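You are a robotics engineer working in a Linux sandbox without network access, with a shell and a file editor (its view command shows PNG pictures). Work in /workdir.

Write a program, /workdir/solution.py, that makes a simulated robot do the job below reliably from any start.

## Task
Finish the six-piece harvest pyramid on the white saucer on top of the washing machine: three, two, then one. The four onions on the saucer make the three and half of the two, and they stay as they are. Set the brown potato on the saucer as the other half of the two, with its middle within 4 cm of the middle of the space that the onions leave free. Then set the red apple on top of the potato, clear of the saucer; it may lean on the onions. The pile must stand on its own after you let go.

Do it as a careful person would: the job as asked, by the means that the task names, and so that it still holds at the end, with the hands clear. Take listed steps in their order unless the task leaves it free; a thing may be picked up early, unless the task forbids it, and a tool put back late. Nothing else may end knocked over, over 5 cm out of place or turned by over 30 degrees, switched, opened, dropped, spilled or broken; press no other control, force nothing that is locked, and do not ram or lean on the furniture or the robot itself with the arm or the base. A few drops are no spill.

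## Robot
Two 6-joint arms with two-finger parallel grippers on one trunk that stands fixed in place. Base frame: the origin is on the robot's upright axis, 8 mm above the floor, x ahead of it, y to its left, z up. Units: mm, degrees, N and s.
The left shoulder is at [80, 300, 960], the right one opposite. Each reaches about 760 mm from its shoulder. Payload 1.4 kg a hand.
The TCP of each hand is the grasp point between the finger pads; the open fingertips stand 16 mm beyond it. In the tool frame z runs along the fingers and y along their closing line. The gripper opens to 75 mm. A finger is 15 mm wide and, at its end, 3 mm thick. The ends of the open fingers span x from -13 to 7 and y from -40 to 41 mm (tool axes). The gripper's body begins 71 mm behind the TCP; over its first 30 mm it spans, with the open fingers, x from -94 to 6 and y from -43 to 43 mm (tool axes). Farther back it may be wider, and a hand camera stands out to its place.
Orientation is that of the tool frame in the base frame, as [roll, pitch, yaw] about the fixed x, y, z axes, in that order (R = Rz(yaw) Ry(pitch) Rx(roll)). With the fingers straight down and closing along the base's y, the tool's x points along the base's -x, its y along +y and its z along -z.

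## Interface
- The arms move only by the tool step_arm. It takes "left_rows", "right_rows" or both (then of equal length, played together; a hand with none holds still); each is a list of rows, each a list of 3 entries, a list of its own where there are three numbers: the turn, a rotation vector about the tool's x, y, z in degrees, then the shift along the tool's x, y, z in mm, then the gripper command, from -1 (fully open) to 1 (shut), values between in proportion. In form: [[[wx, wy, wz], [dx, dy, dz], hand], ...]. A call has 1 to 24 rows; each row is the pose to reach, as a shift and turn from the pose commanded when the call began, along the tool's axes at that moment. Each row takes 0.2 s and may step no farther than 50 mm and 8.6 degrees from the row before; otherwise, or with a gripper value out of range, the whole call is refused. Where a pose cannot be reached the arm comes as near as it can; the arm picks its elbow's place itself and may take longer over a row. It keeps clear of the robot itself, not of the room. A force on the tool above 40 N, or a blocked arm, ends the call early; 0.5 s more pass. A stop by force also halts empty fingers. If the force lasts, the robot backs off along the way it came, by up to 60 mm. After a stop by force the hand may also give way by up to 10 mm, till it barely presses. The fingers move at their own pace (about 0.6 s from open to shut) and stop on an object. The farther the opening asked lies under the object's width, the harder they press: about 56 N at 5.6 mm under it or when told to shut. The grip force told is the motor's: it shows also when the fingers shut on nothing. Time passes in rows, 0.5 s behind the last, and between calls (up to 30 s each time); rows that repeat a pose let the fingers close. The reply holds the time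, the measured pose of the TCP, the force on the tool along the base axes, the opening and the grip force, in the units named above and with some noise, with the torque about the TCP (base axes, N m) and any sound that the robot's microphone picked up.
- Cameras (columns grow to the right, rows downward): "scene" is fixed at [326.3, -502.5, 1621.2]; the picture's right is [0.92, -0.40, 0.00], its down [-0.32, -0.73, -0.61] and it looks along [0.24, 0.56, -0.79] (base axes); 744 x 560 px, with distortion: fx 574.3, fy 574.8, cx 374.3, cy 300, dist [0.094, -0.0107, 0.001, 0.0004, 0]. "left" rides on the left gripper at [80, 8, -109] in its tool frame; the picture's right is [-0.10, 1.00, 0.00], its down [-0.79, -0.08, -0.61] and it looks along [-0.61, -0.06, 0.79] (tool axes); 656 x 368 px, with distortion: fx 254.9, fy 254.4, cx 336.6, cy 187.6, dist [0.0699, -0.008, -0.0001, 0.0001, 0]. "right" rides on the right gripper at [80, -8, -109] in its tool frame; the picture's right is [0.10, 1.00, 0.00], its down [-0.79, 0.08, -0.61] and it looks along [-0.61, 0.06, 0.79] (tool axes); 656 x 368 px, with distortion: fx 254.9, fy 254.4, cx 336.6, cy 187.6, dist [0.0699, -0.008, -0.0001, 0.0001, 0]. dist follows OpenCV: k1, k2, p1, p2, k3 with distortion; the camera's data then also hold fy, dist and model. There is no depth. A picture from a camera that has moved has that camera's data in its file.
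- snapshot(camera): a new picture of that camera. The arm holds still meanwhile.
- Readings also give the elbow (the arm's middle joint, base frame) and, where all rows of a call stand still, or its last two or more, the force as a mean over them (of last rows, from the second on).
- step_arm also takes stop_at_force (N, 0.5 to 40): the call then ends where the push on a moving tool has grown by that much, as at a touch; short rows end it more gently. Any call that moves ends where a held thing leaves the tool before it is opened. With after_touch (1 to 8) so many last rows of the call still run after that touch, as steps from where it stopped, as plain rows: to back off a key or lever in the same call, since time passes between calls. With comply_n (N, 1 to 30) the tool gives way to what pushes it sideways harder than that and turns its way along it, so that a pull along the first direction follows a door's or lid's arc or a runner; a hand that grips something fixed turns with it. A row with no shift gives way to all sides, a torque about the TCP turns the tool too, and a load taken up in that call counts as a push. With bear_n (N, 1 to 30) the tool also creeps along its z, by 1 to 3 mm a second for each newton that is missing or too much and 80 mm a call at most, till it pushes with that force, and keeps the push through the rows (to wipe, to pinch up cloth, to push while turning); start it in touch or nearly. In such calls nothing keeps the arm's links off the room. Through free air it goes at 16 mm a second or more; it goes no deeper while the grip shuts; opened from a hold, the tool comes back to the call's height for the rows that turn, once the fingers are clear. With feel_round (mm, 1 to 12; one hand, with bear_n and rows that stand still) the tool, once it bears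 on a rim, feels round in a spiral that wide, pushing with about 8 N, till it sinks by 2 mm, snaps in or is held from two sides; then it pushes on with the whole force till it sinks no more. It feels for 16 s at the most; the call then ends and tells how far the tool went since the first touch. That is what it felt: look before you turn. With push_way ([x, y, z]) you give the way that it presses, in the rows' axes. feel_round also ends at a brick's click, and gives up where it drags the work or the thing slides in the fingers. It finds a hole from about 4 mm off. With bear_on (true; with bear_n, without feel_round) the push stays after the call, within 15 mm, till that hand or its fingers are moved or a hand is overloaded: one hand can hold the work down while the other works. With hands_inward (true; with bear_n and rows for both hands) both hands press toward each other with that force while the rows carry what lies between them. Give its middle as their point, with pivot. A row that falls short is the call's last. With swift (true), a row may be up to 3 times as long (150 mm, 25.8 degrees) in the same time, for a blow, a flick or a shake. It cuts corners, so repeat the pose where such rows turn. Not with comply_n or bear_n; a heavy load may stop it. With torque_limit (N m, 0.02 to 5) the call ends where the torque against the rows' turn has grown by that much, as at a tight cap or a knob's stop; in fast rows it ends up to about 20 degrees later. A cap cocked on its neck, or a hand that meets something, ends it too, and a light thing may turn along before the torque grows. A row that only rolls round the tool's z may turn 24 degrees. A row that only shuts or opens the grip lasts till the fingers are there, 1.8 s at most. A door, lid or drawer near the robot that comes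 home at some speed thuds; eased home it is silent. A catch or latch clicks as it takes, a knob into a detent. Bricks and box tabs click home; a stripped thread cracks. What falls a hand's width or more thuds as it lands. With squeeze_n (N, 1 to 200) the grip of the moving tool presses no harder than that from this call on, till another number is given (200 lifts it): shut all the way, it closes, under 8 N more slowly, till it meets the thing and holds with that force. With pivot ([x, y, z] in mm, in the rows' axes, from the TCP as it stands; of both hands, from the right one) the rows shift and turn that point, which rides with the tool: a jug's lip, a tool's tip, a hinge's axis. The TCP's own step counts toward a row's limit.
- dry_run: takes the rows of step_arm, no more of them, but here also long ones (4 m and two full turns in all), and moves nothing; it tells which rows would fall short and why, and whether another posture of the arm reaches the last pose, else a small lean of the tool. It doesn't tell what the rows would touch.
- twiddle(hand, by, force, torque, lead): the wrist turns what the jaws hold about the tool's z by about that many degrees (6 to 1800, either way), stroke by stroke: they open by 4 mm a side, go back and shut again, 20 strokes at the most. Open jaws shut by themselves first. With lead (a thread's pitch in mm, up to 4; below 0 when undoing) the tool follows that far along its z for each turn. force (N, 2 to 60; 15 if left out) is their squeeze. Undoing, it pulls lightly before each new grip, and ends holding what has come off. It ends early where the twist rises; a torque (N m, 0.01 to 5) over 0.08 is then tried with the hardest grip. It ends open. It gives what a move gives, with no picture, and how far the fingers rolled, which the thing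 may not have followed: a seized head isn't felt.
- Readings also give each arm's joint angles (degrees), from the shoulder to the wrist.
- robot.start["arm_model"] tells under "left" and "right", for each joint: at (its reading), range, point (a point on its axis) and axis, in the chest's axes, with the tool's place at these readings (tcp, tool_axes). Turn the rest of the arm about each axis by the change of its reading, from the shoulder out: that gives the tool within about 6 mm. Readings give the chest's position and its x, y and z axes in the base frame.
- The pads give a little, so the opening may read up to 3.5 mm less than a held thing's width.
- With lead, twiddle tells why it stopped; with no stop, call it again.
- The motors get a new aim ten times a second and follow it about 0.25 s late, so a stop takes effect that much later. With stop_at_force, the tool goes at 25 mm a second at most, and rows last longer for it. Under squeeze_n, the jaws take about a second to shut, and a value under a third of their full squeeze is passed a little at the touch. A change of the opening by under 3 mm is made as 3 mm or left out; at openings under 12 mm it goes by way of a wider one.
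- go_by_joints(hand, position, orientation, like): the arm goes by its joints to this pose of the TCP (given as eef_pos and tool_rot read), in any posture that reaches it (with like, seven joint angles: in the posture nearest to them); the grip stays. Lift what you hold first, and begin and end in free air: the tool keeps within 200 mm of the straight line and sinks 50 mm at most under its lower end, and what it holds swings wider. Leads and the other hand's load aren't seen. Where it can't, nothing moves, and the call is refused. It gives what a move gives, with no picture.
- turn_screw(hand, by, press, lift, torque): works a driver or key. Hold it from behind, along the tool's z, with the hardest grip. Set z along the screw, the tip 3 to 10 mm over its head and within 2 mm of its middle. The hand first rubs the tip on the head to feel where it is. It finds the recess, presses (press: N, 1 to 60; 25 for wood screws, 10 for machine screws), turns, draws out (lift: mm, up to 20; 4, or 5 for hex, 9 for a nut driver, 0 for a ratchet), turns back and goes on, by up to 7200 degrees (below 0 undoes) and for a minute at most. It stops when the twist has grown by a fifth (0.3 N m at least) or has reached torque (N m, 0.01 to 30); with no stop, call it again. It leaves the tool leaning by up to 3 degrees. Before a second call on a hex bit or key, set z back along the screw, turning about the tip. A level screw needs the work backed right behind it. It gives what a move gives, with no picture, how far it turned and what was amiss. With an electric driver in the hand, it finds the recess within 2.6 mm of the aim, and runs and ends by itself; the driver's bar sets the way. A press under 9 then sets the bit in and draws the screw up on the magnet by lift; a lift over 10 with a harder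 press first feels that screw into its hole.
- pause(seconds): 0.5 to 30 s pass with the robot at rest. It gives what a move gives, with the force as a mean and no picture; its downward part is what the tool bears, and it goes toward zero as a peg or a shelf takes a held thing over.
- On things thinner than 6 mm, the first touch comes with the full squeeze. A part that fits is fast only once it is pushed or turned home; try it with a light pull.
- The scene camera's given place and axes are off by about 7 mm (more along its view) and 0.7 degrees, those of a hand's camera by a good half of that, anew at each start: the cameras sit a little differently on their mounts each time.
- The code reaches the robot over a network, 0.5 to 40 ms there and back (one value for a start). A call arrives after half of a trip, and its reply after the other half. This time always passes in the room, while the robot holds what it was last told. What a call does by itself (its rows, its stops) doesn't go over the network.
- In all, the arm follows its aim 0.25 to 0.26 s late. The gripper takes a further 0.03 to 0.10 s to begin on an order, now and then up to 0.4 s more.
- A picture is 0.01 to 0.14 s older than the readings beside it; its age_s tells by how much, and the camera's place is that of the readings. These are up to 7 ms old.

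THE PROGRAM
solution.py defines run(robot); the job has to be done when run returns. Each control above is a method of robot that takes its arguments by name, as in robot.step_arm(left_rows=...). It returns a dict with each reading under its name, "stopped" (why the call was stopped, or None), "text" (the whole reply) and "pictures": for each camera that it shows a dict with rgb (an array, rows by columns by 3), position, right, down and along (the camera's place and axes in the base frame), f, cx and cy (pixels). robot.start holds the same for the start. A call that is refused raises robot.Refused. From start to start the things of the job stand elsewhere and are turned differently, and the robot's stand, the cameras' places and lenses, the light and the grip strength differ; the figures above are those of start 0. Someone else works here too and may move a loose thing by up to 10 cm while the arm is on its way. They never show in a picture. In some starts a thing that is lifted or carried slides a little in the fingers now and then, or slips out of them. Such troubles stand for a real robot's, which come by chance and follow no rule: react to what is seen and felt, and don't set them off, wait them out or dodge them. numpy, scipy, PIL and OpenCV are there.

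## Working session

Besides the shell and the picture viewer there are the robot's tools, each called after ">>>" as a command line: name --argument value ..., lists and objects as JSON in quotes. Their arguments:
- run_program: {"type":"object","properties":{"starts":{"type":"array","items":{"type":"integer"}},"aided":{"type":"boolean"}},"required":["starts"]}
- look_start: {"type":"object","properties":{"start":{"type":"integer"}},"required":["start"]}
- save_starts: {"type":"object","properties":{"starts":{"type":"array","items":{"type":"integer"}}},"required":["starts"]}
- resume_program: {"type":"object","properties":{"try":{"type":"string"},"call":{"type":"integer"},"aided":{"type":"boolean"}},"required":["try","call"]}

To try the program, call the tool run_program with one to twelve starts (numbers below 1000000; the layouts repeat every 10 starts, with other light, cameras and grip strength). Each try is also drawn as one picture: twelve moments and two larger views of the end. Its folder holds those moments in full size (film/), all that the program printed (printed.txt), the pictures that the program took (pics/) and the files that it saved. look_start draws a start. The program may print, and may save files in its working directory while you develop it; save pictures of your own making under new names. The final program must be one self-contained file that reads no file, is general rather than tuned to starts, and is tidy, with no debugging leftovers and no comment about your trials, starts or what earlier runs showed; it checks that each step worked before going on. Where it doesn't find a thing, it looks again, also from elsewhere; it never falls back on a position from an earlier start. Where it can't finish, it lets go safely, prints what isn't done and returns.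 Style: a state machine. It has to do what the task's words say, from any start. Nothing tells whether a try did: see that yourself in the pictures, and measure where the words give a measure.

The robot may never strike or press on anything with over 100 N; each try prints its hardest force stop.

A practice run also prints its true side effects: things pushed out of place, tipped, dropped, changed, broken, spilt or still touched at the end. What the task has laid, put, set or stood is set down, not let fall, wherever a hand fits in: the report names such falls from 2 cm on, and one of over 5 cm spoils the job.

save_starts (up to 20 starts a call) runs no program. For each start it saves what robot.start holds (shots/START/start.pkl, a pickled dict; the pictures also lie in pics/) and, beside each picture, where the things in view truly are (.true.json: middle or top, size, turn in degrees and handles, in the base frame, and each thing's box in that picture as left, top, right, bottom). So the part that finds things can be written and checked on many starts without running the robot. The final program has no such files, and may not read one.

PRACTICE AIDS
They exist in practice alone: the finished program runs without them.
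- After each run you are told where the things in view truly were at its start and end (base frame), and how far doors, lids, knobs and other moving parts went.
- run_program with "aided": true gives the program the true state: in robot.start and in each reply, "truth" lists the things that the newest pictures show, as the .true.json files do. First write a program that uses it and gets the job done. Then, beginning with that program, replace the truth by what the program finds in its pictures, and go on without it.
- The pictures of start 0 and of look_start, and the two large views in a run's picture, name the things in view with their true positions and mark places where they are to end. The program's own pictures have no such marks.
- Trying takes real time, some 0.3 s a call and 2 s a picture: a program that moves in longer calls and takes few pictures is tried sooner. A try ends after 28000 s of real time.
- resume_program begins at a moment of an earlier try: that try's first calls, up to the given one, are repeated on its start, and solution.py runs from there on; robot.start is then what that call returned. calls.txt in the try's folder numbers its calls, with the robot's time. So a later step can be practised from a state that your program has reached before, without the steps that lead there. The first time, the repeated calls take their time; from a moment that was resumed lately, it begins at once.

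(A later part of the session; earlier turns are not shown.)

```bash
cd /workdir && cat src/3_arm.py src/4_plan.py
```

```text
# ---------------------------------------------------------------------------- the arms

FULL_GAP = 75.0
RELEASE_PLAY = 13.0  # the fingers open by no more than this among the onions
SQUEEZE = 20.0
DROOP = 3.5  # the soft arm points this much lower than it reads
LEAST_ELBOW = 27.0  # nearer to straight, the elbow no longer steers the hand
FRICTION_PLAY = np.array([0.15, 0.65, 0.45, 0.4, 0.2, 0.15])  # a joint trails its aim by this
LEAST_TRAVEL = np.array([0.08, 0.25, 0.12, 0.12, 0.08, 0.08])  # less is no change of direction
MOST_LEAD = 4.0  # a joint that trails by more has had its aim taken back by the robot
# The open finger at +y in tool axes: the edge that its camera sees, and the rest of its hull.
FINGER_EDGE = np.array([[-31, 37.5, -22], [-10.5, 37.5, 12], [4.8, 37.5, 16], [6.2, 39.9, 16],
                        [6.5, 44.9, -12.6], [6.5, 54.7, -36]])
FINGER_ROOT = np.array([[6, 62, -58], [6, 37.5, -58], [-45, 37.5, -58], [-45, 62, -58]])
PALM = lattice((1, 1, 1), 1) * [50, 62, 20] + [-44, 0, -82]
CAMERA = np.array([80.0, 0.0, -109.0])
MOUNT_ERRORS = lattice((9, 9, 7.5), 0.75) * [1, 1, 2]  # in the camera's axes


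class Halted(Exception):
    """A move ended early or was refused."""


class Linkage:
    """The kinematics of one arm."""

    def __init__(self, start, side):
        model = start["arm_model"][side]
        chest, origin = np.array(start["chest axes"]), np.array(start["chest position"])
        self.joints = [i for i, (low, high) in enumerate(model["range"]) if high > low]
        self.home = np.array(model["at"], float)[self.joints]
        self.low, self.high = (np.array(model["range"], float)[self.joints] + [4, -4]).T
        self.low[2] = LEAST_ELBOW
        self.points = np.array(model["point"])[self.joints] @ chest + origin
        self.hinges = np.array(model["axis"])[self.joints] @ chest
        self.tcp = np.array(model["tcp"]) @ chest + origin
        self.axes = (np.array(model["tool_axes"]) @ chest).T

    def forward(self, angles):
        """The TCP, the tool's axes and the Jacobian."""
        spin, shift, hinges, points = np.eye(3), np.zeros(3), [], []
        for hinge, point, change in zip(self.hinges, self.points, angles - self.home):
            hinges.append(spin @ hinge)
            points.append(spin @ point + shift)
            spin = spin @ rotation(hinge * change)
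            shift = points[-1] - spin @ point
        tcp = spin @ self.tcp + shift
        return tcp, spin @ self.axes, np.c_[np.radians(np.cross(hinges, tcp - points)), hinges].T

    def solve(self, tcp, axes, angles, slack=0.0):
        """The joint angles nearest to this pose, and by how much they miss it."""
        low, high = self.low - slack, self.high + slack
        scale = np.array([1, 1, 1, 3.5, 3.5, 3.5])
        for _ in range(25):
            now, now_axes, jacobian = self.forward(angles)
            error = np.r_[tcp - now, rotation_vector(axes @ now_axes.T)] * scale
            if length(error) < 0.1:
                break
            jacobian *= scale[:, None]
            urge = jacobian.T @ error
            jacobian *= np.where(urge < 0, angles > low, angles < high)
            step = np.linalg.solve(jacobian.T @ jacobian + 0.01 * np.eye(6), jacobian.T @ error)
            angles = np.clip(angles + step / max(1, np.abs(step).max() / 25), low, high)
        return angles, length(error)


class Arm:
    """One arm with its hand and camera. Places are those of the map."""

    def __init__(self, robot, side):
        self.robot, self.side = robot, side
        self.outward = 1 if side == "left" else -1
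        self.linkage = Linkage(robot.start, side)
        self.drift = np.zeros(3)  # from where the TCP is read to where it is in the map
        self.read(robot.start)
        self.aim = self.angles.copy()
        self.ways = np.zeros(6)
        self.grip = -1.0
        self.mount_scores = -1e-4 * length(MOUNT_ERRORS)

    @property
    def at(self):
        return self.tcp + self.drift

    @property
    def droop(self):
        return rotation(DROOP * heading(self.bearing(self.tcp) + 90))

    @property
    def holding(self):
        return self.grip == 1.0 and self.gap > 35

    def bearing(self, place):
        return azimuth_of(place - self.linkage.points[0])

    def read(self, reply):
        self.tcp = np.array(reply[self.side + "_eef_pos"], float)
        self.axes = Rotation.from_euler("xyz", reply[self.side + "_tool_rot"], True).as_matrix()
        self.gap = reply[self.side + "_finger_gap"]
        angles = np.array(reply[self.side + "_joint angles"], float)[self.linkage.joints]
        self.angles = self.linkage.solve(self.tcp, self.axes, angles, slack=11.0)[0]

    def play(self, aims, **options):
        """Command these joint angles one after the other."""
        for first in range(0, len(aims), 24):
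            batch = aims[first:first + 24]
            origin, axes, _ = self.linkage.forward(self.aim)
            rows = [[rotation_vector(axes.T @ turned).tolist(), ((tcp - origin) @ axes).tolist(),
                     self.grip] for tcp, turned, _ in map(self.linkage.forward, batch)]
            try:
                reply = self.robot.step_arm(**{self.side + "_rows": rows}, **options)
            except self.robot.Refused as refusal:
                raise Halted(str(refusal)) from refusal
            self.read(reply)
            if reply["stopped"]:
                self.aim = self.angles
                raise Halted(reply["stopped"])
            self.aim = self.angles + np.clip(batch[-1] - self.angles, -MOST_LEAD, MOST_LEAD)

    def move(self, poses, step=25.0):
        """Go straight through the poses, aiming ahead by what weight and friction take away."""
        lead = self.aim - self.angles
        place, axes, angles, mark, aims = self.at, self.axes, self.angles, self.angles, []
        for next_place, next_axes in poses:
            shift, turn = next_place - place, rotation_vector(next_axes @ axes.T)
            count = int(max(length(shift) / step, length(turn) / 5)) + 1
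            for part in np.arange(1, count + 1) / count:
                angles, _ = self.linkage.solve(place + part * shift - self.drift,
                                               rotation(part * turn) @ axes, angles)
                going = np.abs(angles - mark) > LEAST_TRAVEL
                ways = np.where(going, np.sign(angles - mark), self.ways)
                lead = lead + FRICTION_PLAY * (ways - self.ways)
                self.ways, mark = ways, np.where(going, angles, mark)
                aims.append(angles + lead)
            place, axes = next_place, next_axes
        self.play(aims)

    def settle(self, place, axes, step=12.0, tolerance=1.5):
        """Move, and correct until the readings agree."""
        for _ in range(4):
            self.move([(place, axes)], step)
            if np.all(np.abs(self.at - place) < np.array([1, 1, 2]) * tolerance):
                break
        if length(self.at - place) > 10 + tolerance:
            raise Halted("the hand does not get to its place")

    def open(self, gap=FULL_GAP):
        self.grip = max(-1.0, 1 - 2 * gap / FULL_GAP)
        self.play([self.aim])

    def shut(self):
        self.grip = 1.0
        self.play([self.aim], squeeze_n=SQUEEZE)

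    def touch_down(self, place, axes):
        """Sink toward the place until something bears the load, then stop pressing on it.

        Tells whether anything was met.
        """
        step, stalled = 2.5, 0.0
        for _ in range(40):
            height = self.at[2]
            below = np.r_[place[:2], height - step]
            if stalled:
                lower, _ = self.linkage.solve(below - self.drift, self.axes, self.angles, slack=5.0)
                self.play([self.aim + lower - self.angles])
            else:
                self.move([(below, axes)])
            stalled = 0.0 if height - self.at[2] > step / 2 else stalled + step
            wrist_yields = rotation_vector(axes.T @ self.axes)[1] < -1.3
            if stalled >= (5 if wrist_yields else 12 if self.at[2] < place[2] + 4 else 17):
                self.play([self.angles])
                return True
            if self.at[2] < place[2] - 25:
                break
        return False

    def look(self):
        """A view from the hand's camera, placed by its fingers and corrected for the droop."""
        view = View(self.robot.snapshot(camera=self.side)["pictures"][self.side], wobble=2.5)
        if self.gap > FULL_GAP - 0.7:
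            self.mount_scores += self.finger_contrast(view)
        view.eye += view.axes @ MOUNT_ERRORS[self.mount_scores.argmax()]
        self.hide_hand(view, self.tcp, self.axes)
        view.eye, view.axes = self.at + self.droop @ (view.eye - self.tcp), self.droop @ view.axes
        return view

    def hide_hand(self, view, place, axes, margin=0.0):
        finger = np.r_[FINGER_EDGE, FINGER_ROOT] - [0, (FULL_GAP - self.gap) / 2, 0]
        padding = margin * np.r_[np.eye(3), -np.eye(3)]
        for corners in (finger, finger * [1, -1, 1], PALM):
            view.hide(place + (corners[:, None] + padding).reshape(-1, 3) @ axes.T)

    def finger_contrast(self, view):
        """For each error of the camera's mount, the contrast along the open fingers' edges."""
        brightness, total = view.brightness, np.zeros(len(MOUNT_ERRORS))
        for mirror in ([1, 1, 1], [1, -1, 1]):
            corners = self.tcp + (FINGER_EDGE * mirror) @ self.axes.T
            for start, end in zip(corners, corners[1:]):
                points = np.linspace(start, end, int(length(end - start) / 2.5) + 2)
                normal = 1.3 * unit(view.project(end) - view.project(start))[::-1] * [1, -1]
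                places = view.project(points[:, None] - MOUNT_ERRORS @ view.axes.T)
                steps = pixels(brightness, places + normal) - pixels(brightness, places - normal)
                total += np.sqrt(np.abs(steps) + 0.02).sum(0)
        return total


# ---------------------------------------------------------------------------- planning

# One way of one hand. The tilt stays the same throughout, so that the thing comes down on the
# side that it lay on. final is False where it is only handed on by way of the washer's top.
Transfer = namedtuple("Transfer", "arm thing pick_axes goal place_axes final")

LOOK_DISTANCES = (105.0, 45.0)
GRIP_DEPTH = 4.0  # the thing's middle lies this far beyond the TCP
GRIP_RISE = 3.0  # and this far under it
CAMERA_MARGIN = 19.0
# Spheres (x, y, z, radius) in tool axes that cover a shut finger, and the rest of the hand.
FINGER_SPHERES = np.array([[-3, 1, 10, 7], [-8, 2, -8, 12], [-14, 6, -32, 18], [-14, 14, -62, 22]])
BODY_SPHERES = np.array([[-44, 0, -100, 50], [-44, 0, -170, 50], [45, 0, -115, 14], [*CAMERA, 24]])


def grip_point(middle, axes):
    return middle - GRIP_DEPTH * axes[:, 2] + GRIP_RISE * UP


class Planner:
    """Chooses hands, grips and paths that keep clear of the saucer and of the other things."""

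    def __init__(self, saucer, obstacles):
        self.saucer, self.obstacles = saucer, obstacles

    def room(self, points, radii):
        distances = [length(points - t.at) - t.kind.half[0] for t in self.obstacles]
        return np.min(np.array([self.saucer.distance(points), *distances]) - radii)

    def hand_room(self, place, axes, gap):
        finger = FINGER_SPHERES + [0, gap / 2, 0, 0]
        spheres = np.r_[finger, finger * [1, -1, 1, 1], BODY_SPHERES]
        return self.room(place + spheres[:, :3] @ axes.T, spheres[:, 3])

    def stances(self, arm, middle, tilt, gap):
        """The azimuths from which the hand can be round a thing there, with their costs."""
        found, angles = [], arm.linkage.home
        for swing in np.arange(-64.0, 65.0, 8.0):
            azimuth = arm.bearing(middle) + swing
            axes = tool_axes(azimuth, tilt)
            place = grip_point(middle, axes)
            room = min(self.hand_room(place - back * axes[:, 2], axes, gap)
                       for back in (0, 20, *LOOK_DISTANCES))
            if room < 3 or (place + axes @ CAMERA)[2] < self.saucer.top + CAMERA_MARGIN:
                continue
            angles, miss = arm.linkage.solve(place - arm.drift, axes, angles)
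            if miss < 1:
                cost = max(0, 30 - room) ** 2 / 20 + max(0, 68 - angles[2]) ** 2 / 30
                found.append((azimuth, cost + swing ** 2 / 200))
        return found

    def direct(self, arm, thing, goal, final):
        """The best transfer by this hand and its cost, which is infinite if there is none."""
        best = (np.inf, None)
        outward = azimuth_of(goal - self.saucer.middle)
        for tilt in (25, 32, 40, 46, 51, 55, 58, 60):
            picks = self.stances(arm, thing.at, tilt, FULL_GAP)
            places = picks and self.stances(arm, goal, tilt, 2 * thing.kind.half[1] + RELEASE_PLAY)
            for pick, pick_cost in picks:
                for place, place_cost in places:
                    cost = pick_cost + place_cost + abs(tilt - 40) / 4
                    if thing.kind is POTATO:
                        askew = line_angle(thing.yaw, pick)
                        cost += askew ** 2 / 60 + (askew / 25) ** 4
                        cost += line_angle(place + askew, outward) ** 2 / 200
                    if cost < best[0]:
                        best = cost, Transfer(arm, thing, tool_axes(pick, tilt),
                                              goal, tool_axes(place, tilt), final)
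        return best

    def bare_spots(self, thing, views):
        """Places for the thing round the saucer that show neither an edge nor anything else."""
        disc = lattice((55, 55, 0), 3)
        disc = disc[length(disc) < 55] - thing.kind.half[2] * UP
        middle = self.saucer.middle + (thing.kind.half[2] - SAUCER_HEIGHT) * UP
        spots = [middle + (SAUCER_RADIUS + 80) * heading(azimuth) for azimuth in range(0, 360, 10)]
        return [spot for spot in spots if self.room(spot, thing.kind.half[0]) > 35
                and np.median([view.clutter(spot + disc) for view in views]) < 0.03]

    def transfer(self, arms, thing, goal, views):
        """The next transfer that brings the thing to the goal or within the other hand's reach."""
        options = [self.direct(arm, thing, goal, True) for arm in arms]
        if min(cost for cost, _ in options) > 25 and thing.kind is APPLE or not any(
                transfer for _, transfer in options):
            spots = sorted(self.bare_spots(thing, views), key=lambda spot: max(
                length(spot - arm.linkage.points[0]) for arm in arms))
            for spot in spots[:2]:
                for giver, taker in (arms, arms[::-1]):
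                    cost, transfer = self.direct(giver, thing, spot, False)
                    if transfer:
                        onward, _ = self.direct(taker, thing._replace(at=spot), goal, True)
                        options.append((cost + onward + 10, transfer))
        return min(options, key=lambda option: option[0])[1]

    def side_view(self, arm, transfer):
        """A pose from which this hand sees the other one's goal, from the side if it can."""
        for swing, back in ((90, 190), (90, 240), (80, 240), (70, 260), (60, 300), (45, 380)):
            azimuth = azimuth_of(transfer.place_axes[:, 2]) - arm.outward * swing
            place = transfer.goal - back * heading(azimuth)
            place[2] = self.saucer.top + 110 + back / 2
            axes = tool_axes(azimuth, 47)
            angles, miss = arm.linkage.solve(place - arm.drift, axes, arm.angles)
            if miss < 1 and angles[2] > 45:
                break
        return place, axes

    def carry_path(self, arm, kind, end, end_axes):
        """Poses in a straight line to the end, as low as the things on the way allow."""
        turn = rotation_vector(end_axes @ arm.axes.T)
        parts = np.linspace(0, 1, int(length(end - arm.at) / 18) + 2)[1:]
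        axes = [rotation(part * turn) @ arm.axes for part in parts]
        places = arm.at + parts[:, None] * (end - arm.at)
        places[:-1, 2] = min(arm.at[2], end[2])
        for place, turned in zip(places[:-1], axes):
            while min(self.hand_room(place, turned, arm.gap),
                      self.room(place - 5 * UP, np.mean(kind.half))) < 22:
                place += 4 * UP
        heights = places[:, 2]
        heights = np.max(heights - 18 * np.abs(parts - parts[:, None]) * len(parts), axis=1)
        places[:, 2] = np.minimum(np.maximum.accumulate(heights),
                                  np.maximum.accumulate(heights[::-1])[::-1])
        return [*zip(places, axes), (end, end_axes)]
```

```bash
cd /workdir && cat src/5_job.py
```

```text
# ---------------------------------------------------------------------------- the job

# Where the hands wait and look from: TCP for the left hand, inward turn and tilt.
LOOKOUTS = [((340, 270, 1100), 20, 43), ((300, 330, 1050), 0, 30), ((420, 240, 1130), 5, 46)]
# Where the load is checked on its way down: how far behind and above its goal.
HOVERS = {POTATO: [(45, 60), (12, 22)], APPLE: [(30, 28), (0, 13)]}
# Searches for the load: the doubt of its place, and the share of its outline that must show.
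STILL_THERE = (1.2, 0.6)
ANYWHERE_IN_HAND = (7.0, 0.4)
LEAST_SCORES = {ONION: 0.42, APPLE: 1.0, POTATO: 1.0, NUT: 0.8}
MOST_VISITS = 14
MOST_RECOVERIES = 6


class Job:
    """The state machine. Each state is a method that returns the next one, or None at the end."""

    def __init__(self, robot):
        self.robot = robot
        self.arms = [Arm(robot, "left"), Arm(robot, "right")]
        self.visits = Counter()
        self.lookout = 0
        self.views = []
        self.saucer = None
        self.things = {}
        self.transfer = None
        self.load = np.zeros(3)  # the held thing's middle in tool axes
        self.undone = "the potato is not on the saucer and the apple is not on it"
        self.trouble = "nothing"

    def run(self):
        state = self.unfold
        while state:
            self.visits[state] += 1
            if self.visits[state] > MOST_VISITS:
                state = self.give_up
            try:
                state = state()
            except Halted as halt:
                state = self.setback(f"a move ended early ({halt})", self.recover)

    # ------------------------------------------------------------------------ helpers

    def setback(self, trouble, state):
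        self.trouble = trouble
        print("Setback:", trouble)
        return state

    def others(self, kind):
        return [*self.saucer.onions, *(t for t in self.things.values() if t.kind is not kind)]

    def idle_arm(self):
        return self.arms[self.transfer.arm is self.arms[0]]

    def planner(self, kind):
        return Planner(self.saucer, self.others(kind))

    def scene_view(self):
        return View(self.robot.snapshot(camera="scene")["pictures"]["scene"], wobble=0.8)

    def park(self, arm):
        place, inward, tilt = LOOKOUTS[self.lookout % len(LOOKOUTS)]
        place = np.array(place) * [1, arm.outward, 1] + arm.drift
        if length(place - arm.at) > 30:
            rise = np.clip(place[2] - 60 - arm.at[2], 0, None)
            back = heading(arm.bearing(arm.at)) * arm.axes[2, 0] * rise / 2
            arm.move([(arm.at + rise * UP + back, arm.axes),
                      (place, tool_axes(-inward * arm.outward, tilt))])

    def find_onions(self, view):
        if self.saucer:
            onions, doubt = self.saucer.onions, (50, 50, 2)
        else:
            patterns = [[Thing(ONION, rotation(yaw * UP) @ (place * [1, mirror, 1]), 0.0)
                         for place in ONION_PATTERN]
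                        for mirror in (1, -1) for yaw in range(0, 360, 10)]
            height = WASHER_HEIGHT + SAUCER_HEIGHT + ONION.half[2]
            within_reach = lattice((300, 400, 0), 8) + [620, 0, height]
            onions = best_match(patterns, within_reach, [view], [], LEAST_SCORES[ONION])
            doubt = (15, 15, 6)
        fit = onions and view.fit(onions, [], doubt)
        return moved(onions, fit.shift, fit.turn * UP) if fit and fit.share > 0.25 else None

    def pinpoint(self, thing):
        """Enter the thing in the map, if the views show it near this place."""
        thing = locate(thing, self.views, self.others(thing.kind), (9, 9, 3), self.saucer.middle)
        if thing:
            self.things[thing.kind] = thing

    def search(self, kind):
        others = self.others(kind)
        yaws = range(0, 180, 45) if kind is POTATO else [0]
        match = best_match([[Thing(kind, np.zeros(3), yaw)] for yaw in yaws],
                           self.saucer.resting_places(kind), self.views, others, LEAST_SCORES[kind])
        if match:
            self.pinpoint(best_turned(match[0], self.views, others) if kind is POTATO else match[0])

    def held(self):
        arm, thing = self.transfer.arm, self.transfer.thing
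        turn = rotation_vector(arm.axes @ self.transfer.pick_axes.T)[2]
        return Thing(thing.kind, arm.at + arm.axes @ self.load, thing.yaw + turn)

    def see_load(self, view, searches=(STILL_THERE, ANYWHERE_IN_HAND)):
        """Measure where the thing sits in the fingers. Tells whether it is there."""
        for doubt, least_share in searches:
            fit = view.fit([self.held()], [], doubt, turn_doubt=20.0)
            if fit and fit.share > least_share:
                self.load = self.load + fit.shift @ self.transfer.arm.axes
                return True
        return False

    def anchor_on_pile(self, view, doubt):
        """Anchor the view on the pile, and on the potato above all if it is to bear the load."""
        held = self.held()
        below = [self.things[POTATO]] if held.kind is APPLE else []
        shift = anchor(view, [*self.saucer.onions, *below], [held], doubt)
        if shift is not None and below:
            shift = anchor(view, below, [*self.saucer.onions, held.shifted(shift)], 3.0)
        return shift is not None

    def sight_goal(self, doubt):
        """Measure the load against the pile with both hands' cameras. Tells whether that worked."""
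        arm = self.transfer.arm
        own, side = arm.look(), self.idle_arm().look()
        self.see_load(own)
        before_camera = (self.held().at - own.eye) @ own.axes
        covariance = seen = None
        if self.anchor_on_pile(own, doubt):
            arm.drift = arm.drift + own.eye + own.axes @ before_camera - self.held().at
            covariance = own.slack(self.held().at, self.transfer.goal)
        if self.anchor_on_pile(side, 22.0):
            arm.hide_hand(side, arm.at, arm.droop @ arm.axes, margin=6.0)
            held = self.held()
            seen = locate(held, [side], self.others(held.kind), 8.0, self.transfer.goal, covariance)
        if seen:
            arm.drift = arm.drift + seen.at - held.at
        return seen is not None or covariance is not None

    def hand_place(self, back=0.0, up=0.0):
        """Where the TCP is when the load is this far behind and above its goal."""
        axes = self.transfer.place_axes
        return (self.transfer.goal - axes @ self.load
                - back * heading(azimuth_of(axes[:, 2])) + up * UP)

    def abandon(self, trouble):
        """Bring the load back to where it lay."""
        self.transfer = self.transfer._replace(
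            goal=self.transfer.thing.at, place_axes=self.transfer.pick_axes, final=False)
        return self.setback(trouble, self.carry)

    # ------------------------------------------------------------------------ states

    def unfold(self):
        for arm in self.arms:
            arm.move([(arm.at + 130 * UP, tool_axes(-20 * arm.outward, 10))])
            arm.look()
        return self.survey

    def survey(self):
        """With the hands out of the way, map the saucer and the loose things."""
        for arm in self.arms:
            self.park(arm)
        views = [self.scene_view(), *(arm.look() for arm in self.arms)]
        onions = next(filter(None, map(self.find_onions, views)), None)
        if onions is None:
            return self.setback("the onions are not to be seen", self.look_elsewhere)
        self.saucer = Saucer(onions)
        shifts = [anchor(view, onions, [], 25.0) for view in views]
        self.views = [view for view, shift in zip(views, shifts) if shift is not None]
        if self.transfer is None and self.views == views:
            for arm in self.arms:  # sideways, the two hands' own errors cancel
                arm.drift = arm.drift + (shifts[1] + shifts[2]) * [0, 0.5, 0]
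        potato, self.things = self.things.get(POTATO), {}
        if potato and self.saucer.fills_space(potato):
            self.pinpoint(potato)  # it may be half hidden by now
        for kind in (APPLE, POTATO, NUT):
            if kind not in self.things:
                self.search(kind)
        return self.decide

    def look_elsewhere(self):
        self.lookout += 1
        return self.survey if self.lookout < 2 * len(LOOKOUTS) else self.give_up

    def decide(self):
        """Judge the pile by the survey, and plan the step that is missing."""
        potato, apple = self.things.get(POTATO), self.things.get(APPLE)
        if potato is None:
            return self.setback("the potato is not to be seen", self.look_elsewhere)
        if not self.saucer.fills_space(potato):
            self.undone = "the potato is not in its place and the apple is not on it"
            thing, goal = potato, self.saucer.potato_place
        else:
            self.undone = "the apple is not on the potato"
            thing, goal = apple, potato.at + (POTATO.half[2] + APPLE.half[2]) * UP
            if apple is None:
                return self.setback("the apple is not to be seen", self.look_elsewhere)
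            if stands_on(apple, potato):
                print("The pyramid stands, and the hands are clear.")
                return None
        self.transfer = self.planner(thing.kind).transfer(self.arms, thing, goal, self.views)
        if self.transfer is None:
            return self.setback(f"no hand can reach the {thing.kind.name}", self.look_elsewhere)
        return self.approach

    def approach(self):
        """Close in on the thing, checking at each stop that it is still there."""
        arm, thing, axes = self.transfer[:3]
        place = grip_point(thing.at, axes)
        first = place - LOOK_DISTANCES[0] * axes[:, 2]
        above = np.r_[first[:2] - 20 * axes[:2, 2], self.saucer.top + 150]
        arm.move([(above, axes), (first, axes)])
        for back, doubt, limit in zip(LOOK_DISTANCES, (17.0, 7.0), (24.0, 13.0)):
            arm.settle(place - back * axes[:, 2], axes, step=20.0, tolerance=4.0)
            shift = anchor(arm.look(), [thing], self.others(thing.kind), doubt, least_share=0.4)
            if shift is None:
                return self.setback(f"the {thing.kind.name} is no longer there", self.survey)
            if length(shift[:2]) > limit:
                arm.drift = arm.drift + shift / 3  # the hand may be off as well as the thing
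                return self.setback(f"the {thing.kind.name} seems to have moved", self.survey)
            arm.drift = arm.drift + shift
        return self.grasp

    def grasp(self):
        arm, thing, axes = self.transfer[:3]
        place = grip_point(thing.at, axes)
        arm.settle(place - 35 * axes[:, 2], axes)
        arm.settle(place, axes, step=8.0)
        arm.shut()
        self.load = (thing.at - arm.at) @ arm.axes
        seen = arm.holding and self.see_load(arm.look(), [ANYWHERE_IN_HAND])
        if not seen or length(self.load) > 18:
            return self.setback(f"the {thing.kind.name} is not well in the hand", self.release)
        return self.carry

    def carry(self):
        arm, kind = self.transfer.arm, self.transfer.thing.kind
        arm.move([(arm.at + 35 * UP - 12 * arm.axes[:, 2], arm.axes)], step=12.0)
        end = self.hand_place(*HOVERS[kind][0]) if self.transfer.final else self.hand_place(0, 22)
        if arm.holding:
            arm.move(self.planner(kind).carry_path(arm, kind, end, self.transfer.place_axes), 28.0)
        if not arm.holding:
            return self.setback(f"the {kind.name} slipped out", self.recover)
        return self.align if self.transfer.final else self.lower

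    def align(self):
        """Bring the load over its goal by sight."""
        arm, kind, axes = self.transfer.arm, self.transfer.thing.kind, self.transfer.place_axes
        watcher = self.idle_arm()
        watcher.move([self.planner(kind).side_view(watcher, self.transfer)])
        for hover, doubt in zip(HOVERS[kind], ((17, 17, 8), 4.0)):
            arm.settle(self.hand_place(*hover), axes, tolerance=3.0)
            if not arm.holding:
                return self.setback(f"the {kind.name} slipped out", self.recover)
            if not self.sight_goal(doubt):
                return self.abandon("the pile is not where it was")
        return self.lower

    def lower(self):
        """Set the load down by touch, and check where it rests before letting go."""
        arm, kind, axes = self.transfer.arm, self.transfer.thing.kind, self.transfer.place_axes
        arm.settle(self.hand_place(0, 12 if self.transfer.final else 20), axes, step=6.0)
        touched = arm.touch_down(self.hand_place(), axes)
        if not self.transfer.final:
            return self.release
        if touched:
            drift = arm.drift
            if kind is POTATO:
                self.see_load(arm.look())
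            elif not self.sight_goal(2.5) or length((arm.drift - drift)[:2]) > 5.5:
                return self.abandon("the potato gave way under the apple")
            off = self.held().at - self.transfer.goal
            if length(off[:2]) < (6 if kind is APPLE else 12) and abs(off[2]) < 10:
                return self.release
        arm.move([(arm.at + 22 * UP, axes)], step=8.0)
        return self.setback(f"the {kind.name} came down beside its place", self.align)

    def release(self):
        arm = self.transfer.arm
        arm.open(arm.gap + RELEASE_PLAY if arm.holding else FULL_GAP)
        arm.move([(arm.at - 60 * arm.axes[:, 2], arm.axes)], step=8.0)
        arm.open()
        return self.survey

    def recover(self):
        """After a halt or a slip: go on with what is still held, else clear the hands."""
        if self.visits[self.recover] > MOST_RECOVERIES:
            return self.give_up
        if self.transfer and self.transfer.arm.holding:
            return self.carry
        for arm in self.arms:
            if arm.grip > -1:
                arm.move([(arm.at - 50 * arm.axes[:, 2] + 20 * UP, arm.axes)], step=12.0)
                arm.open()
        return self.survey

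    def give_up(self):
        try:
            for arm in self.arms:
                if arm.holding:
                    self.abandon(self.trouble)
                    for step in (self.carry, self.lower, self.release):
                        step()
                self.park(arm)
        except Halted as halt:
            print("The hands could not be cleared:", halt)
        print(f"Not done: {self.undone}. Last trouble: {self.trouble}.")
        return None


def run(robot):
    Job(robot).run()
```

```bash
cd /workdir && cat dev/faults.py; echo ------; head -c 7000 runs/021_start93/out.txt
```

```text
MOST_VISITS = 12
_instrument = instrument
def instrument(rb):
    rng = np.random.default_rng(int(np.asarray(rb.start['pictures']['scene']['rgb']).sum())); done = set()
    mode = rng.choice(MODES); print('MODE', mode)
    decide, grasp, play = Job.decide, Job.grasp, Arm.play
    def decide_(j):
        k = APPLE if POTATO in j.things and j.saucer.fills_space(j.things[POTATO]) else POTATO
        if mode == 'moved' and k not in done and k in j.things:
            done.add(k)
            while 1:
                s = heading(rng.uniform(0, 360)) * rng.uniform(15, 100); p = j.things[k].at + s
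                if j.saucer.beyond_rim(p) > 55 and min(length(p - a.linkage.points[0]) for a in j.arms) < 700: break
            j.things[k] = j.things[k].shifted(s); print('FAULT map', k.name, s)
        return decide(j)
    def grasp_(j):
        r = grasp(j); k = j.transfer.thing.kind
        if mode == 'pile' and k not in done and j.transfer.final:
            done.add(k); s = heading(rng.uniform(90, 270)) * rng.uniform(20, 100); print('FAULT pile', s)
            j.saucer = Saucer([t.shifted(s) for t in j.saucer.onions]); j.transfer = j.transfer._replace(goal=j.transfer.goal + s)
            if k is APPLE: j.things[POTATO] = j.things[POTATO].shifted(s)
        if mode == 'slip' and k not in done: done.add(k); j.transfer.arm.slip_in = int(rng.integers(2, 7)); print('FAULT slip', j.transfer.arm.slip_in)
        return r
    def play_(a, aims, **o):
        n = getattr(a, 'slip_in', None)
        if n is not None:
            if n < len(aims):
                a.slip_in = None; play(a, aims[:n + 1]); a.open(); a.grip = 1.0; play(a, [a.aim]); raise Halted('emulated slip')
            a.slip_in -= len(aims)
        play(a, aims, **o)
    decide_.__name__ = 'decide'; grasp_.__name__ = 'grasp'
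    Job.decide, Job.grasp, Arm.play = decide_, grasp_, play_
    _instrument(rb)
------
MODE slip
[9 t8] survey 3 saucer [520.2  20.6 878.7] apple [  16.2 -195.7   31. ] y0 potato [-15.7 152.8  21.2] y137  TRUE p [-14. 152.  23.] y-48 t0 a [  15. -197.   31.] y4 t0 [ 5.2  3.8 -1.5] [ 2.2  1.5 -3. ]
[9 t8] plan left potato tilt 40 az -40 -> -23 [466.1  55.5 901.7] True
[15 t17] approach drift [ -6.  -13.6   5.3] load [0. 0. 0.] gap 74.9 q3 110  TRUE p [-14. 152.  23.] y-48 t0 a [  15. -197.   31.] y4 t0
FAULT slip 5
[19 t22] grasp drift [ -6.  -13.6   5.3] load [-1.4 -1.1  5.9] gap 51.5 q3 105  TRUE p [-14. 152.  23.] y-48 t0 a [  15. -197.   31.] y4 t0
Setback: a move ended early (emulated slip)
[25 t33] recover drift [ -6.  -13.6   5.3] load [-1.4 -1.1  5.9] gap 74.9 q3 105  TRUE p [-38. 151.  24.] y-56 t48 a [  15. -197.   31.] y4 t0
[29 t35] survey 3 saucer [520.2  20.7 878.8] apple [  16.8 -195.6   31.1] y0 potato [-39.2 151.3  22.6] y122  TRUE p [-38. 151.  24.] y-56 t48 a [  15. -197.   31.] y4 t0 [ 5.2  3.8 -1.5] [ 2.2  1.5 -3. ]
[29 t35] plan left potato tilt 40 az -49 -> -23 [466.1  55.6 901.8] True
[34 t42] approach drift [ -5.5 -11.1   4.6] load [-1.4 -1.1  5.9] gap 74.9 q3 112  TRUE p [-38. 151.  24.] y-56 t48 a [  15. -197.   31.] y4 t0
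[38 t48] grasp drift [ -5.5 -11.1   4.6] load [ 0.2 -1.8  5. ] gap 49.7 q3 109  TRUE p [-41. 148.  24.] y-57 t48 a [  15. -197.   31.] y4 t0
[40 t51] carry drift [ -5.5 -11.1   4.6] load [ 0.2 -1.8  5. ] gap 49.7 q3 106  TRUE p [-103.   45.  109.] y-31 t51 a [  15. -197.   31.] y4 t0
[44 t54]   sight True [-96.9  40.5 117.7] ERR [ 4.1 -4.5  7.7] drift [ -7.8 -22.3   9.4] load [ 0.2 -1.6  5. ]
[47 t57]   sight True [-71.5  46.2  66.6] ERR [-1.5 -0.8  5.6] drift [-13.2 -18.9   7.6] load [ 0.2 -1.4  5.1]
[54 t63]   touch True [ 4.3 -1.9  6. ]
[55 t63] lower drift [-13.2 -18.9   7.6] load [ 0.1 -1.2  5. ] gap 49.7 q3 104  TRUE p [-49.  33.  52.] y-30 t51 a [  15. -197.   31.] y4 t0
[58 t67] release drift [-13.2 -18.9   7.6] load [ 0.1 -1.2  5. ] gap 74.5 q3 107  TRUE p [-50.  33.  52.] y-31 t48 a [  15. -197.   31.] y4 t0
[63 t73] survey 3 saucer [520.4  20.3 878.9] apple [  16.7 -196.4   30.8] y0 potato [-49.9  32.1  51.9] y150  TRUE p [-50.  33.  52.] y-31 t48 a [  15. -197.   31.] y4 t0 [ 5.2  3.8 -1.5] [ 2.2  1.5 -3. ]
[63 t73] plan right apple tilt 40 az 15 -> 41 [470.5  52.4 956.7] True
[68 t80] approach drift [-2.3 -7.1 -0.8] load [ 0.1 -1.2  5. ] gap 74.9 q3 103  TRUE p [-50.  33.  52.] y-31 t48 a [  15. -197.   31.] y4 t0
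FAULT slip 4
[72 t84] grasp drift [-2.3 -7.1 -0.8] load [-0.3 -1.4  7.8] gap 64.8 q3 99  TRUE p [-50.  33.  52.] y-31 t48 a [  16. -199.   31.] y3 t0
Setback: a move ended early (emulated slip)
[78 t95] recover drift [-2.3 -7.1 -0.8] load [-0.3 -1.4  7.8] gap 74.9 q3 95  TRUE p [-50.  33.  52.] y-31 t48 a [ -69. -220.   30.] y-119 t129
[82 t98] survey 3 saucer [520.4  20.3 878.9] potato [-49.9  32.3  52.1] y149 apple [ -66.7 -216.6   31.2] y-0  TRUE p [-50.  33.  52.] y-31 t48 a [ -69. -220.   30.] y-119 t129 [ 5.2  3.8 -1.5] [ 2.2  1.5 -3. ]
[82 t98] plan right apple tilt 40 az 15 -> 41 [470.5  52.6 956.9] True
[87 t104] approach drift [-0.7 -4.4  3.6] load [-0.3 -1.4  7.8] gap 74.9 q3 126  TRUE p [-50.  33.  52.] y-31 t48 a [ -69. -220.   30.] y-119 t129
[91 t108] grasp drift [-0.7 -4.4  3.6] load [ 5.4 -0.4  7.4] gap 65.5 q3 123  TRUE p [-50.  33.  52.] y-31 t48 a [ -69. -222.   31.] y-120 t129
[93 t113] carry drift [-0.7 -4.4  3.6] load [ 5.4 -0.4  7.4] gap 65.5 q3 75  TRUE p [-50.  33.  52.] y-31 t48 a [-79.   6. 130.] y-93 t127
[97 t116]   sight True [-21.8 -21.2  68. ] ERR [  4.2   2.8 -10. ] drift [ -1.9  -6.2 -10.2] load [ 5.5 -0.4  7.5]
[100 t118]   sight True [-1.4 -3.7 63. ] ERR [  1.6   0.3 -12. ] drift [ -2.9  -9.9 -12.4] load [ 5.3 -0.4  7.3]
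[114 t129]   touch True [  1.1   0.7 -11.7]
[116 t129]   sight True [ 1.   0.4 43.2] ERR [  2.   -0.6 -10.8] drift [ -3.2 -10.3 -11.5] load [ 5.4 -0.5  7.4]
Setback: the apple came down beside its place
[117 t131] lower drift [ -3.2 -10.3 -11.5] load [ 5.4 -0.5  7.4] gap 65.5 q3 60  TRUE p [-50.  33.  52.] y-31 t48 a [-54.  30. 114.] y-92 t125
[121 t133]   sight True [-18.  -15.9  81.2] ERR [  5.    3.1 -10.8] drift [  0.5  -6.3 -11.8] load [ 5.7 -0.6  7.6]
[124 t135]   sight True [ 0.2  1.3 65.6] ERR [  5.2   3.3 -14.4] drift [  0.   -6.7 -14.2] load [ 6.  -0.6  7.7]
[142 t148]   touch True [  1.2   1.7 -14.1]
[144 t148]   sight True [ 0.4  0.1 40.1] ERR [  4.4   1.1 -13.9] drift [ -1.   -8.5 -13.8] load [ 6.2 -0.6  7.9]
Setback: the apple came down beside its place
[145 t150] lower drift [ -1.   -8.5 -13.8] load [ 6.2 -0.6  7.9] gap 65.5 q3 61  TRUE p [-51.  33.  52.] y-31 t48 a [-59.  28. 116.] y-92 t125
[149 t152]   sight True [-21.1 -16.5  82.1] ERR [  4.9   2.5 -10.9] drift [  0.5  -6.7 -11.8] load [ 6.1 -0.5  7.8]
[152 t154]   sight True [-3.2 -0.  63.3] ERR [  4.8   3.  -13.7] drift [ -0.2  -6.4 -14. ] load [ 6.1 -0.5  7.9]
[170 t168]   touch True [  0.3   1.2 -14.5]
[172 t168]   sight True [ 0.1 -0.4 38.4] ERR [  5.1   1.6 -15.6] drift [ -0.8  -8.2 -15.4] load [ 5.9 -0.5  7.8]
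Setback: the apple came down beside its place
[173 t170] lower drift [ -0.8  -8.2 -15.4] load [ 5.9 -0.5  7.8] gap 65.5 q3 63  TRUE p [-50.  33.  52.] y-31 t48 a [-61.  26. 114.] y-92 t125
[177 t172]   sight True [-17.2 -15.3  84.6] ERR [  7.8   3.7 -11.4] drift [  2.4  -5.9 -11.9] load [ 6.3 -0.6  8. ]
[180 t174]   sight True [-2.3 -0.9 64.8] ERR [  4.7   2.1 -16.2] drift [ -0.1  -7.7 -15.4] load [ 6.1 -0.6  7.9]
[194 t185]   touch True [  1.9   1.7 -15.7]
[196 t185]   sight True [ 1.3  2.1 37.1] ERR [  6.3   3.1 -16.9] drift [ -0.8  -7.6 -16.8] load [ 6.  -0.5  7.8]
Setback: the apple came down beside its place
[197 t186] lower drift [ -0.8  -7.6 -16.8] load [ 6.  -0.5  7.8] gap 65.5 q3 60  TRUE p [-49.  34.  52.] y-31 t48 a [-55.  30. 130.] y-94 t127
[201 t188]   sight True [-19.8 -16.9  83.7] ERR [  8.2   4.1 -12.3] drift [  1.1  -5.8 -12.8] load [ 5.9 -0.4  7.8]
[204 t191]   sight True [-2.7 -2.7 65.7] ERR [  6.3   3.3 -15.3] drift [ -0.9  -7.5 -15.8] load [ 5.8 -0.3  7.7]
[221 t203]   touch True [  0.2   0.5 -15.7]
[223 t203]   sight True [ 0.3  0.3 37.6] ERR [  6.3   2.3 -16.4] drift [ -1.1  -7.7 -16.6] load [ 5.8 -0.4  7.7]
Setback: the apple came down beside its place
[224 t205] lower drift [ -1.1  -7.7 -16.6] load [ 5.8 -0.4  7.7] gap 65.5 q3 62  TRUE p [-49.  34.  52.] y-31 t48 a [-56.  31. 116.] y-93 t126
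[228 t207]   sight True [-22.  -18.3  84.8] ERR [  8.    3.7 -12.2] drift [  1.2  -6.5 -12.4] load [ 5.8 -0.5  7.7]
[231 t209]   sight True [-3.4 -0.2 64.6] ERR [  6.6   3.8 -15.4] drift [ -1.3  -5.7 -15.8] load [ 5.9 -0.5  7.7]
[247 t221]   touch True [  2.9   3.6 -15.6]
[249 t221]   sight True [ 3.1  1.3 37. ] ERR [  7.1   4.3 -17. ] drift [ -1.3  -8.3 -17.3] load [ 5.8 -0.5  7.7]
Setback: the apple came down beside its place
[250 t223] lower drift [ -1.3  -8.3 -17.3] load [ 5.8 -0.5  7.7] gap 65.2 q3 60  TRUE p [-48.  36.  52.] y-32 t48 a [-55.  29. 127.] y-94 t127
[256 t227]   sight True [-20.2 -18.1  90.7] ERR [  8.8   4.9 -12.3] drif
```

```bash
cd /workdir && cat build.sh; ls dev; cat dev/harness.py 2>/dev/null | head -120; cat dev/t5.py
```

```text
#!/bin/bash
cd /workdir; if [ "$1" = final ]; then cat src/[1-5]*.py > solution.py; else cat src/[1-5]*.py dev/harness.py > solution.py; fi; python3 -m py_compile solution.py; wc -l solution.py
S.pkl
a1.py
a2.py
a3.py
a4.py
a5.py
a6.py
a7.py
a8.py
a9.py
base.py
col.py
ctl.py
drifts.pkl
e1.py
e2.py
e3.py
e4.py
e5.py
ed.py
ev.py
ev2.py
ev3.py
exp.py
faults.py
harness.py
lib.py
mk.py
plot.py
res.py
sheet.py
show.py
t1.py
t10.py
t11.py
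t12.py
t13.py
t14.py
t15.py
t16.py
t17.py
t2.py
t3.py
t4.py
t5.py
t6.py
t7.py
t8.py
t9.py
vis.py
vis2.py


# ===== dev harness
import pickle, sys, time, traceback
np.set_printoptions(precision=1, suppress=True, linewidth=200)
MOST_VISITS = 7
class Logged:
    def __init__(s, robot):
        s.robot = robot; s.start = robot.start; s.Refused = robot.Refused; s.log = [('start', {}, robot.start)]; s.truth = {}; s.note(robot.start)
    def note(s, r):
        for t in r.get('truth') or []: s.truth[t['name']] = t
        s.t = r.get('t', getattr(s, 't', 0))
    def __getattr__(s, n):
        def call(**kw):
            r = getattr(s.robot, n)(**kw); s.log.append((n, kw, r)); s.note(r); return r
        return call
def instrument(rb):
    def rel(n):
        S = rb.truth['pot saucer']; return (np.array(rb.truth[n]['centre']) - S['centre'] + [0, 0, 14])
    def true():
        if 'pot saucer' not in rb.truth: return ''
        return ' TRUE ' + ' '.join(f"{n[0]} {rel(n)} y{rb.truth[n]['yaw']:.0f} t{rb.truth[n]['tilt']}" for n in ('potato', 'apple') if n in rb.truth)
    def wrap(cls, name, after):
        f = getattr(cls, name)
        def g(self, *a, **k):
            n0 = len(rb.log)
            if cls is Job: rb.marks.append((name, n0, pickle.dumps(snap(self))))
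            r = f(self, *a, **k); after(self, r, *a); return r
        g.__name__ = name; setattr(cls, name, g)
    def snap(j):
        T = lambda t: (t.kind.name, t.at, t.yaw)
        return dict(onions=j.saucer and [T(t) for t in j.saucer.onions], things=[T(t) for t in j.things.values()], load=j.load, truth=rb.truth,
                    transfer=j.transfer and (j.transfer.arm.side, T(j.transfer.thing), *j.transfer[2:]),
                    arms=[{k: (v.astype(np.float32) if k == 'mount_scores' else v) for k, v in vars(a).items() if k not in ('robot', 'linkage')} for a in j.arms])
    rb.marks = []
    def say(*a): print(f'[{len(rb.log) - 1} t{rb.t:.0f}]', *a)
    def surveyed(j, r):
        if j.saucer: say('survey', len(j.views), 'saucer', j.saucer.middle, *[f'{k.name} {t.at - j.saucer.middle + [0, 0, 28]} y{t.yaw:.0f}' for k, t in j.things.items()], true(), *[MOUNT_ERRORS[a.mount_scores.argmax()] for a in j.arms])
    def decided(j, r):
        t = j.transfer
        if r and r.__name__ == 'approach': say('plan', t.arm.side, t.thing.kind.name, 'tilt %.0f az %.0f -> %.0f' % (np.degrees(np.arccos(-t.pick_axes[2, 2])), azimuth_of(t.pick_axes[:, 2]), azimuth_of(t.place_axes[:, 2])), t.goal, t.final)
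    wrap(Job, 'survey', surveyed); wrap(Job, 'decide', decided)
    for n in ('approach', 'grasp', 'carry', 'lower', 'release', 'recover'):
        wrap(Job, n, lambda j, r, n=n: j.transfer and say(n, 'drift', j.transfer.arm.drift, 'load', j.load, 'gap', j.transfer.arm.gap, 'q3 %.0f' % j.transfer.arm.angles[2], true()))
    def sighted(j, r, *a):
        h = j.held(); ref = j.things[POTATO].at if h.kind is APPLE else j.saucer.middle - [0, 0, 28]; e = ''
        if 'pot saucer' in rb.truth: e = f"ERR {h.at - ref - (rel('apple') - rel('potato') if h.kind is APPLE else rel('potato'))}"
        say('  sight', r, h.at - ref, e, 'drift', j.transfer.arm.drift, 'load', j.load)
    wrap(Job, 'sight_goal', sighted)
    wrap(Arm, 'touch_down', lambda a, r, p, *x: say('  touch', r, a.at - p))
def run(robot):
    out = sys.stdout; sys.stdout = open('out.txt', 'w'); rb = Logged(robot); instrument(rb)
    try: Job(rb).run()
    except Exception: traceback.print_exc(file=sys.stdout)
    finally:
        sys.stdout.close(); sys.stdout = out; pickle.dump((rb.log, rb.marks), open('log.pkl', 'wb'))
exec(open('dev/lib.py').read())
for run in sorted(glob.glob('runs/'+sys.argv[1]+'*')):
    log,marks=loadrun(run)
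    for k,(name,i0,d) in enumerate(marks):
        if name!='lower': continue
        d=pickle.loads(d); side=d['transfer'][0]; thing=d['transfer'][1][0]
        if len(sys.argv)>2 and thing!=sys.argv[2] or not d['transfer'][-1]: continue
        out=[]; rest={'apple':91,'potato':37}[thing]; t0=np.degrees(np.arccos(-d['transfer'][4][2,2]))
        i=i0
        while i<len(log) and len(out)<40:
            n,kw,r=log[i]; i+=1
            if n!='step_arm' or side+'_rows' not in kw: continue
            R=Rotation.from_euler('xyz',r[side+'_tool_rot'],True).as_matrix(); T={t['name']:t for t in r['truth']}
            rows=kw[side+'_rows']; z=r[side+'_eef_pos'][2]
            out.append(f"{(R@rows[-1][1])[2]:.0f}:{T[thing]['centre'][2]-d['truth']['pot saucer']['centre'][2]-rest:.0f}/{np.degrees(np.arccos(-R[2,2]))-t0:.1f}" if thing in T else '?')
            if rows[-1][2]<1: out[-1]+=f' OPEN dz {z-zl:.1f}'; break
            if len(rows)>2 and len(out)>4: break
            zl=z
        print(run[-2:],thing[0],' '.join(out))
```

```bash
cd /workdir && cat dev/show.py; cat dev/lib.py; cat dev/ev3.py
```

```text
# usage: show.py run:state:k[:fit indices] ...
exec(open('/workdir/dev/lib.py').read())
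ims=[]; cache={}
for a in sys.argv[1:]:
    r,n,k,*w=a.split(':'); r=sorted(glob.glob(f'/workdir/runs/*_start{r}'))[-1]
    if r not in cache: cache={r:loadrun(r)}
    log,marks=cache[r]; j,res=replay(log,[m for m in marks if m[0].startswith(n)][int(k)])
    ims+=[tile(f,a[:7]+k+'.'+str(i)) for i,f in enumerate(FITS) if not w or str(i) in w[0].split(',')]
sheet(ims,5)
import pickle,json,time,sys,glob
exec(''.join(open(f).read() for f in sorted(glob.glob('/workdir/src/[1-5]*.py'))))
np.set_printoptions(precision=1,suppress=True,linewidth=200)
KINDS={k.name:k for k in (APPLE,POTATO,ONION,NUT)}
class Replay:
    Refused=KeyError
    def __init__(s,log,i): s.log=log; s.start=log[0][2]; s.i=i
    def snapshot(s,camera):
        for j in range(s.i,len(s.log)):
            if s.log[j][0]=='snapshot' and s.log[j][1]['camera']==camera: return s.log[j][2]
    def step_arm(s,**k): raise RuntimeError('move')
def restore(log,mark):
    name,i,d=mark; d=pickle.loads(d); j=Job(Replay(log,i)); T=lambda t:Thing(KINDS[t[0]],t[1],t[2])
    if d['onions']: j.saucer=Saucer([T(t) for t in d['onions']])
    j.things={KINDS[t[0]]:T(t) for t in d['things']}; j.load=d['load']
    for a,v in zip(j.arms,d['arms']): vars(a).update(v)
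    t=d['transfer']
    if t: j.transfer=Transfer(j.arms[t[0]=='right'],T(t[1]),*t[2:])
    j.truth=d['truth']; return j
def loadrun(r): return pickle.load(open(f'/workdir/runs/{r}/log.pkl' if '/' not in r else r+'/log.pkl','rb'))
FITS=[]
_i=View.__init__
def _init(s,p,*a,**k): _i(s,p,*a,**k); s.rgb=np.asarray(p['rgb'])
View.__init__=_init
_f=View.fit; _e=View.edges
def _edges(s,*a,**k): r=_e(s,*a,**k); s.last.append(r[1]); return r
def _fit(s,group,others,*a,**k):
    s.last=[]; r=_f(s,group,others,*a,**k)
    FITS.append(dict(v=s,first=[s.outline(t) for t in group],final=[s.outline(t) for t in moved(group,r.shift,r.turn)] if r else [],edges=s.last[-len(group):],r=r,group=group,clear=s.clear_of(others,length(middle_of(group)-s.eye)),eye=s.eye.copy())); return r
View.fit=_fit; View.edges=_edges
def tile(f,tag='',size=240,layer=None):
    v=f['v']; P=np.vstack(f['first']+f['final']); c=(P.max(0)+P.min(0))/2; h=(P.max(0)-P.min(0)).max()*.6+12; k=size/2/h
    if v.rgb.shape[0]<400: k=-k
    M=np.array([[k,0,size/2-k*c[0]],[0,k,size/2-k*c[1]]]); src=cv2.convertScaleAbs(v.rgb[...,::-1],alpha=1.5)
    if layer: src=cv2.cvtColor(np.uint8(np.clip(layer(v),0,1)*255),cv2.COLOR_GRAY2BGR)
    src[...,0]=np.where(f['clear']<.5,np.minimum(255,src[...,0]+45.),src[...,0])
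    im=cv2.warpAffine(src,M,(size,size)); T=lambda p:np.int32((p*k+M[:,2]).round())
    for l in f['first']: cv2.polylines(im,[T(l)],True,(255,255,0),1)
    for l in f['final']: cv2.polylines(im,[T(l)],True,(0,255,0),1)
    for e in f['edges']:
        for p in T(e): cv2.circle(im,tuple(map(int,p)),1,(0,0,255),-1)
    cv2.putText(im,tag+(f" {f['r'].share:.2f} {f['r'].shift}" if f['r'] else ' None'),(2,12),0,.42,(0,255,255)); return im
def sheet(ims,n=6):
    while len(ims)%n: ims.append(ims[0]*0)
    cv2.imwrite('/workdir/pics/a.png',np.vstack([np.hstack(ims[i:i+n]) for i in range(0,len(ims),n)]))
class Follow:
    """replays the logged calls in order"""
    Refused=KeyError
    def __init__(s,log,i,job): s.log=log; s.start=log[0][2]; s.i=i; s.job=job
    def snapshot(s,camera):
        while not(s.log[s.i][0]=='snapshot' and s.log[s.i][1]['camera']==camera):
            if s.log[s.i][0]=='step_arm':
                for a in s.job.arms:
                    if a.side+'_rows' in s.log[s.i][1]: a.read(s.log[s.i][2])
            s.i+=1
        s.i+=1; return s.log[s.i-1][2]
    def step_arm(s,**k):
        if s.i<len(s.log) and s.log[s.i][0]=='step_arm': s.i+=1
        return [e for e in s.log[:s.i] if e[0]!='snapshot'][-1][2]
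def replay(log,mark):
    j=restore(log,mark); j.robot=Follow(log,mark[1],j)
    for a in j.arms: a.robot=j.robot
    FITS.clear(); return j,getattr(j,mark[0])(*[10.]*(mark[0]=='sight_goal'))
# replay the sight sequences with carried-over drift
exec(open('/workdir/dev/lib.py').read())
import os
def sequences(prefixes):
    S=[]
    for r in sorted(sum([glob.glob('/workdir/runs/'+a+'*') for a in prefixes],[])):
        log,marks=loadrun(r); seq=[]
        for k,m in enumerate(marks):
            if m[0]=='sight_goal':
                seq.append(([log[0]]+log[m[1]:m[1]+3],(m[0],1,m[2])))
                if marks[k-1][0]=='lower': S.append((r[-2:],seq)); seq=[]
            elif m[0]!='lower': seq=[]
    return [s for s in S if not(s[0]=='40' and pickle.loads(s[1][0][1][2])['transfer'][1][0]=='apple')]
def ev(S,doubts=((17,17,8),4.,2.5),show=True):
    E={'apple':[],'potato':[]}
    for tag,seq in S:
        prev=None; o=[]
        for (log,m),d in zip(seq,doubts):
            j=restore(log,m); FITS.clear()
            if globals().get("FLAT") and j.transfer.thing.kind is APPLE: j.things[POTATO].at[2]=j.saucer.potato_place[2]
            if prev: j.transfer.arm.drift,j.load=prev
            ok=j.sight_goal(d); prev=j.transfer.arm.drift,j.load; h=j.held(); t=j.truth; c=lambda n:np.array(t[n]['centre'])
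            e=h.at-j.things[POTATO].at-(c('apple')-c('potato')) if h.kind is APPLE else h.at-j.saucer.middle-(c('potato')-c('pot saucer')-14*UP)
            o.append(np.r_[e@rotation(azimuth_of(j.transfer.place_axes[:,2])*UP),ok*1+2*bool(FITS[-1]['r'] and FITS[-1]['r'].share>.25 and FITS[-1]['v'] is not FITS[0]['v'])])
        E[h.kind.name].append(o)
        if show: print(tag,h.kind.name[0],j.transfer.arm.side[0],*o)
    for k,v in E.items(): v=np.array(v)[...,:3]; print(k,'mean',*v.mean(0),'sd',*v.std(0),'max',*np.abs(v).max(0))
if __name__=='__main__' and len(sys.argv)>1: ev(sequences(sys.argv[1:]))
```

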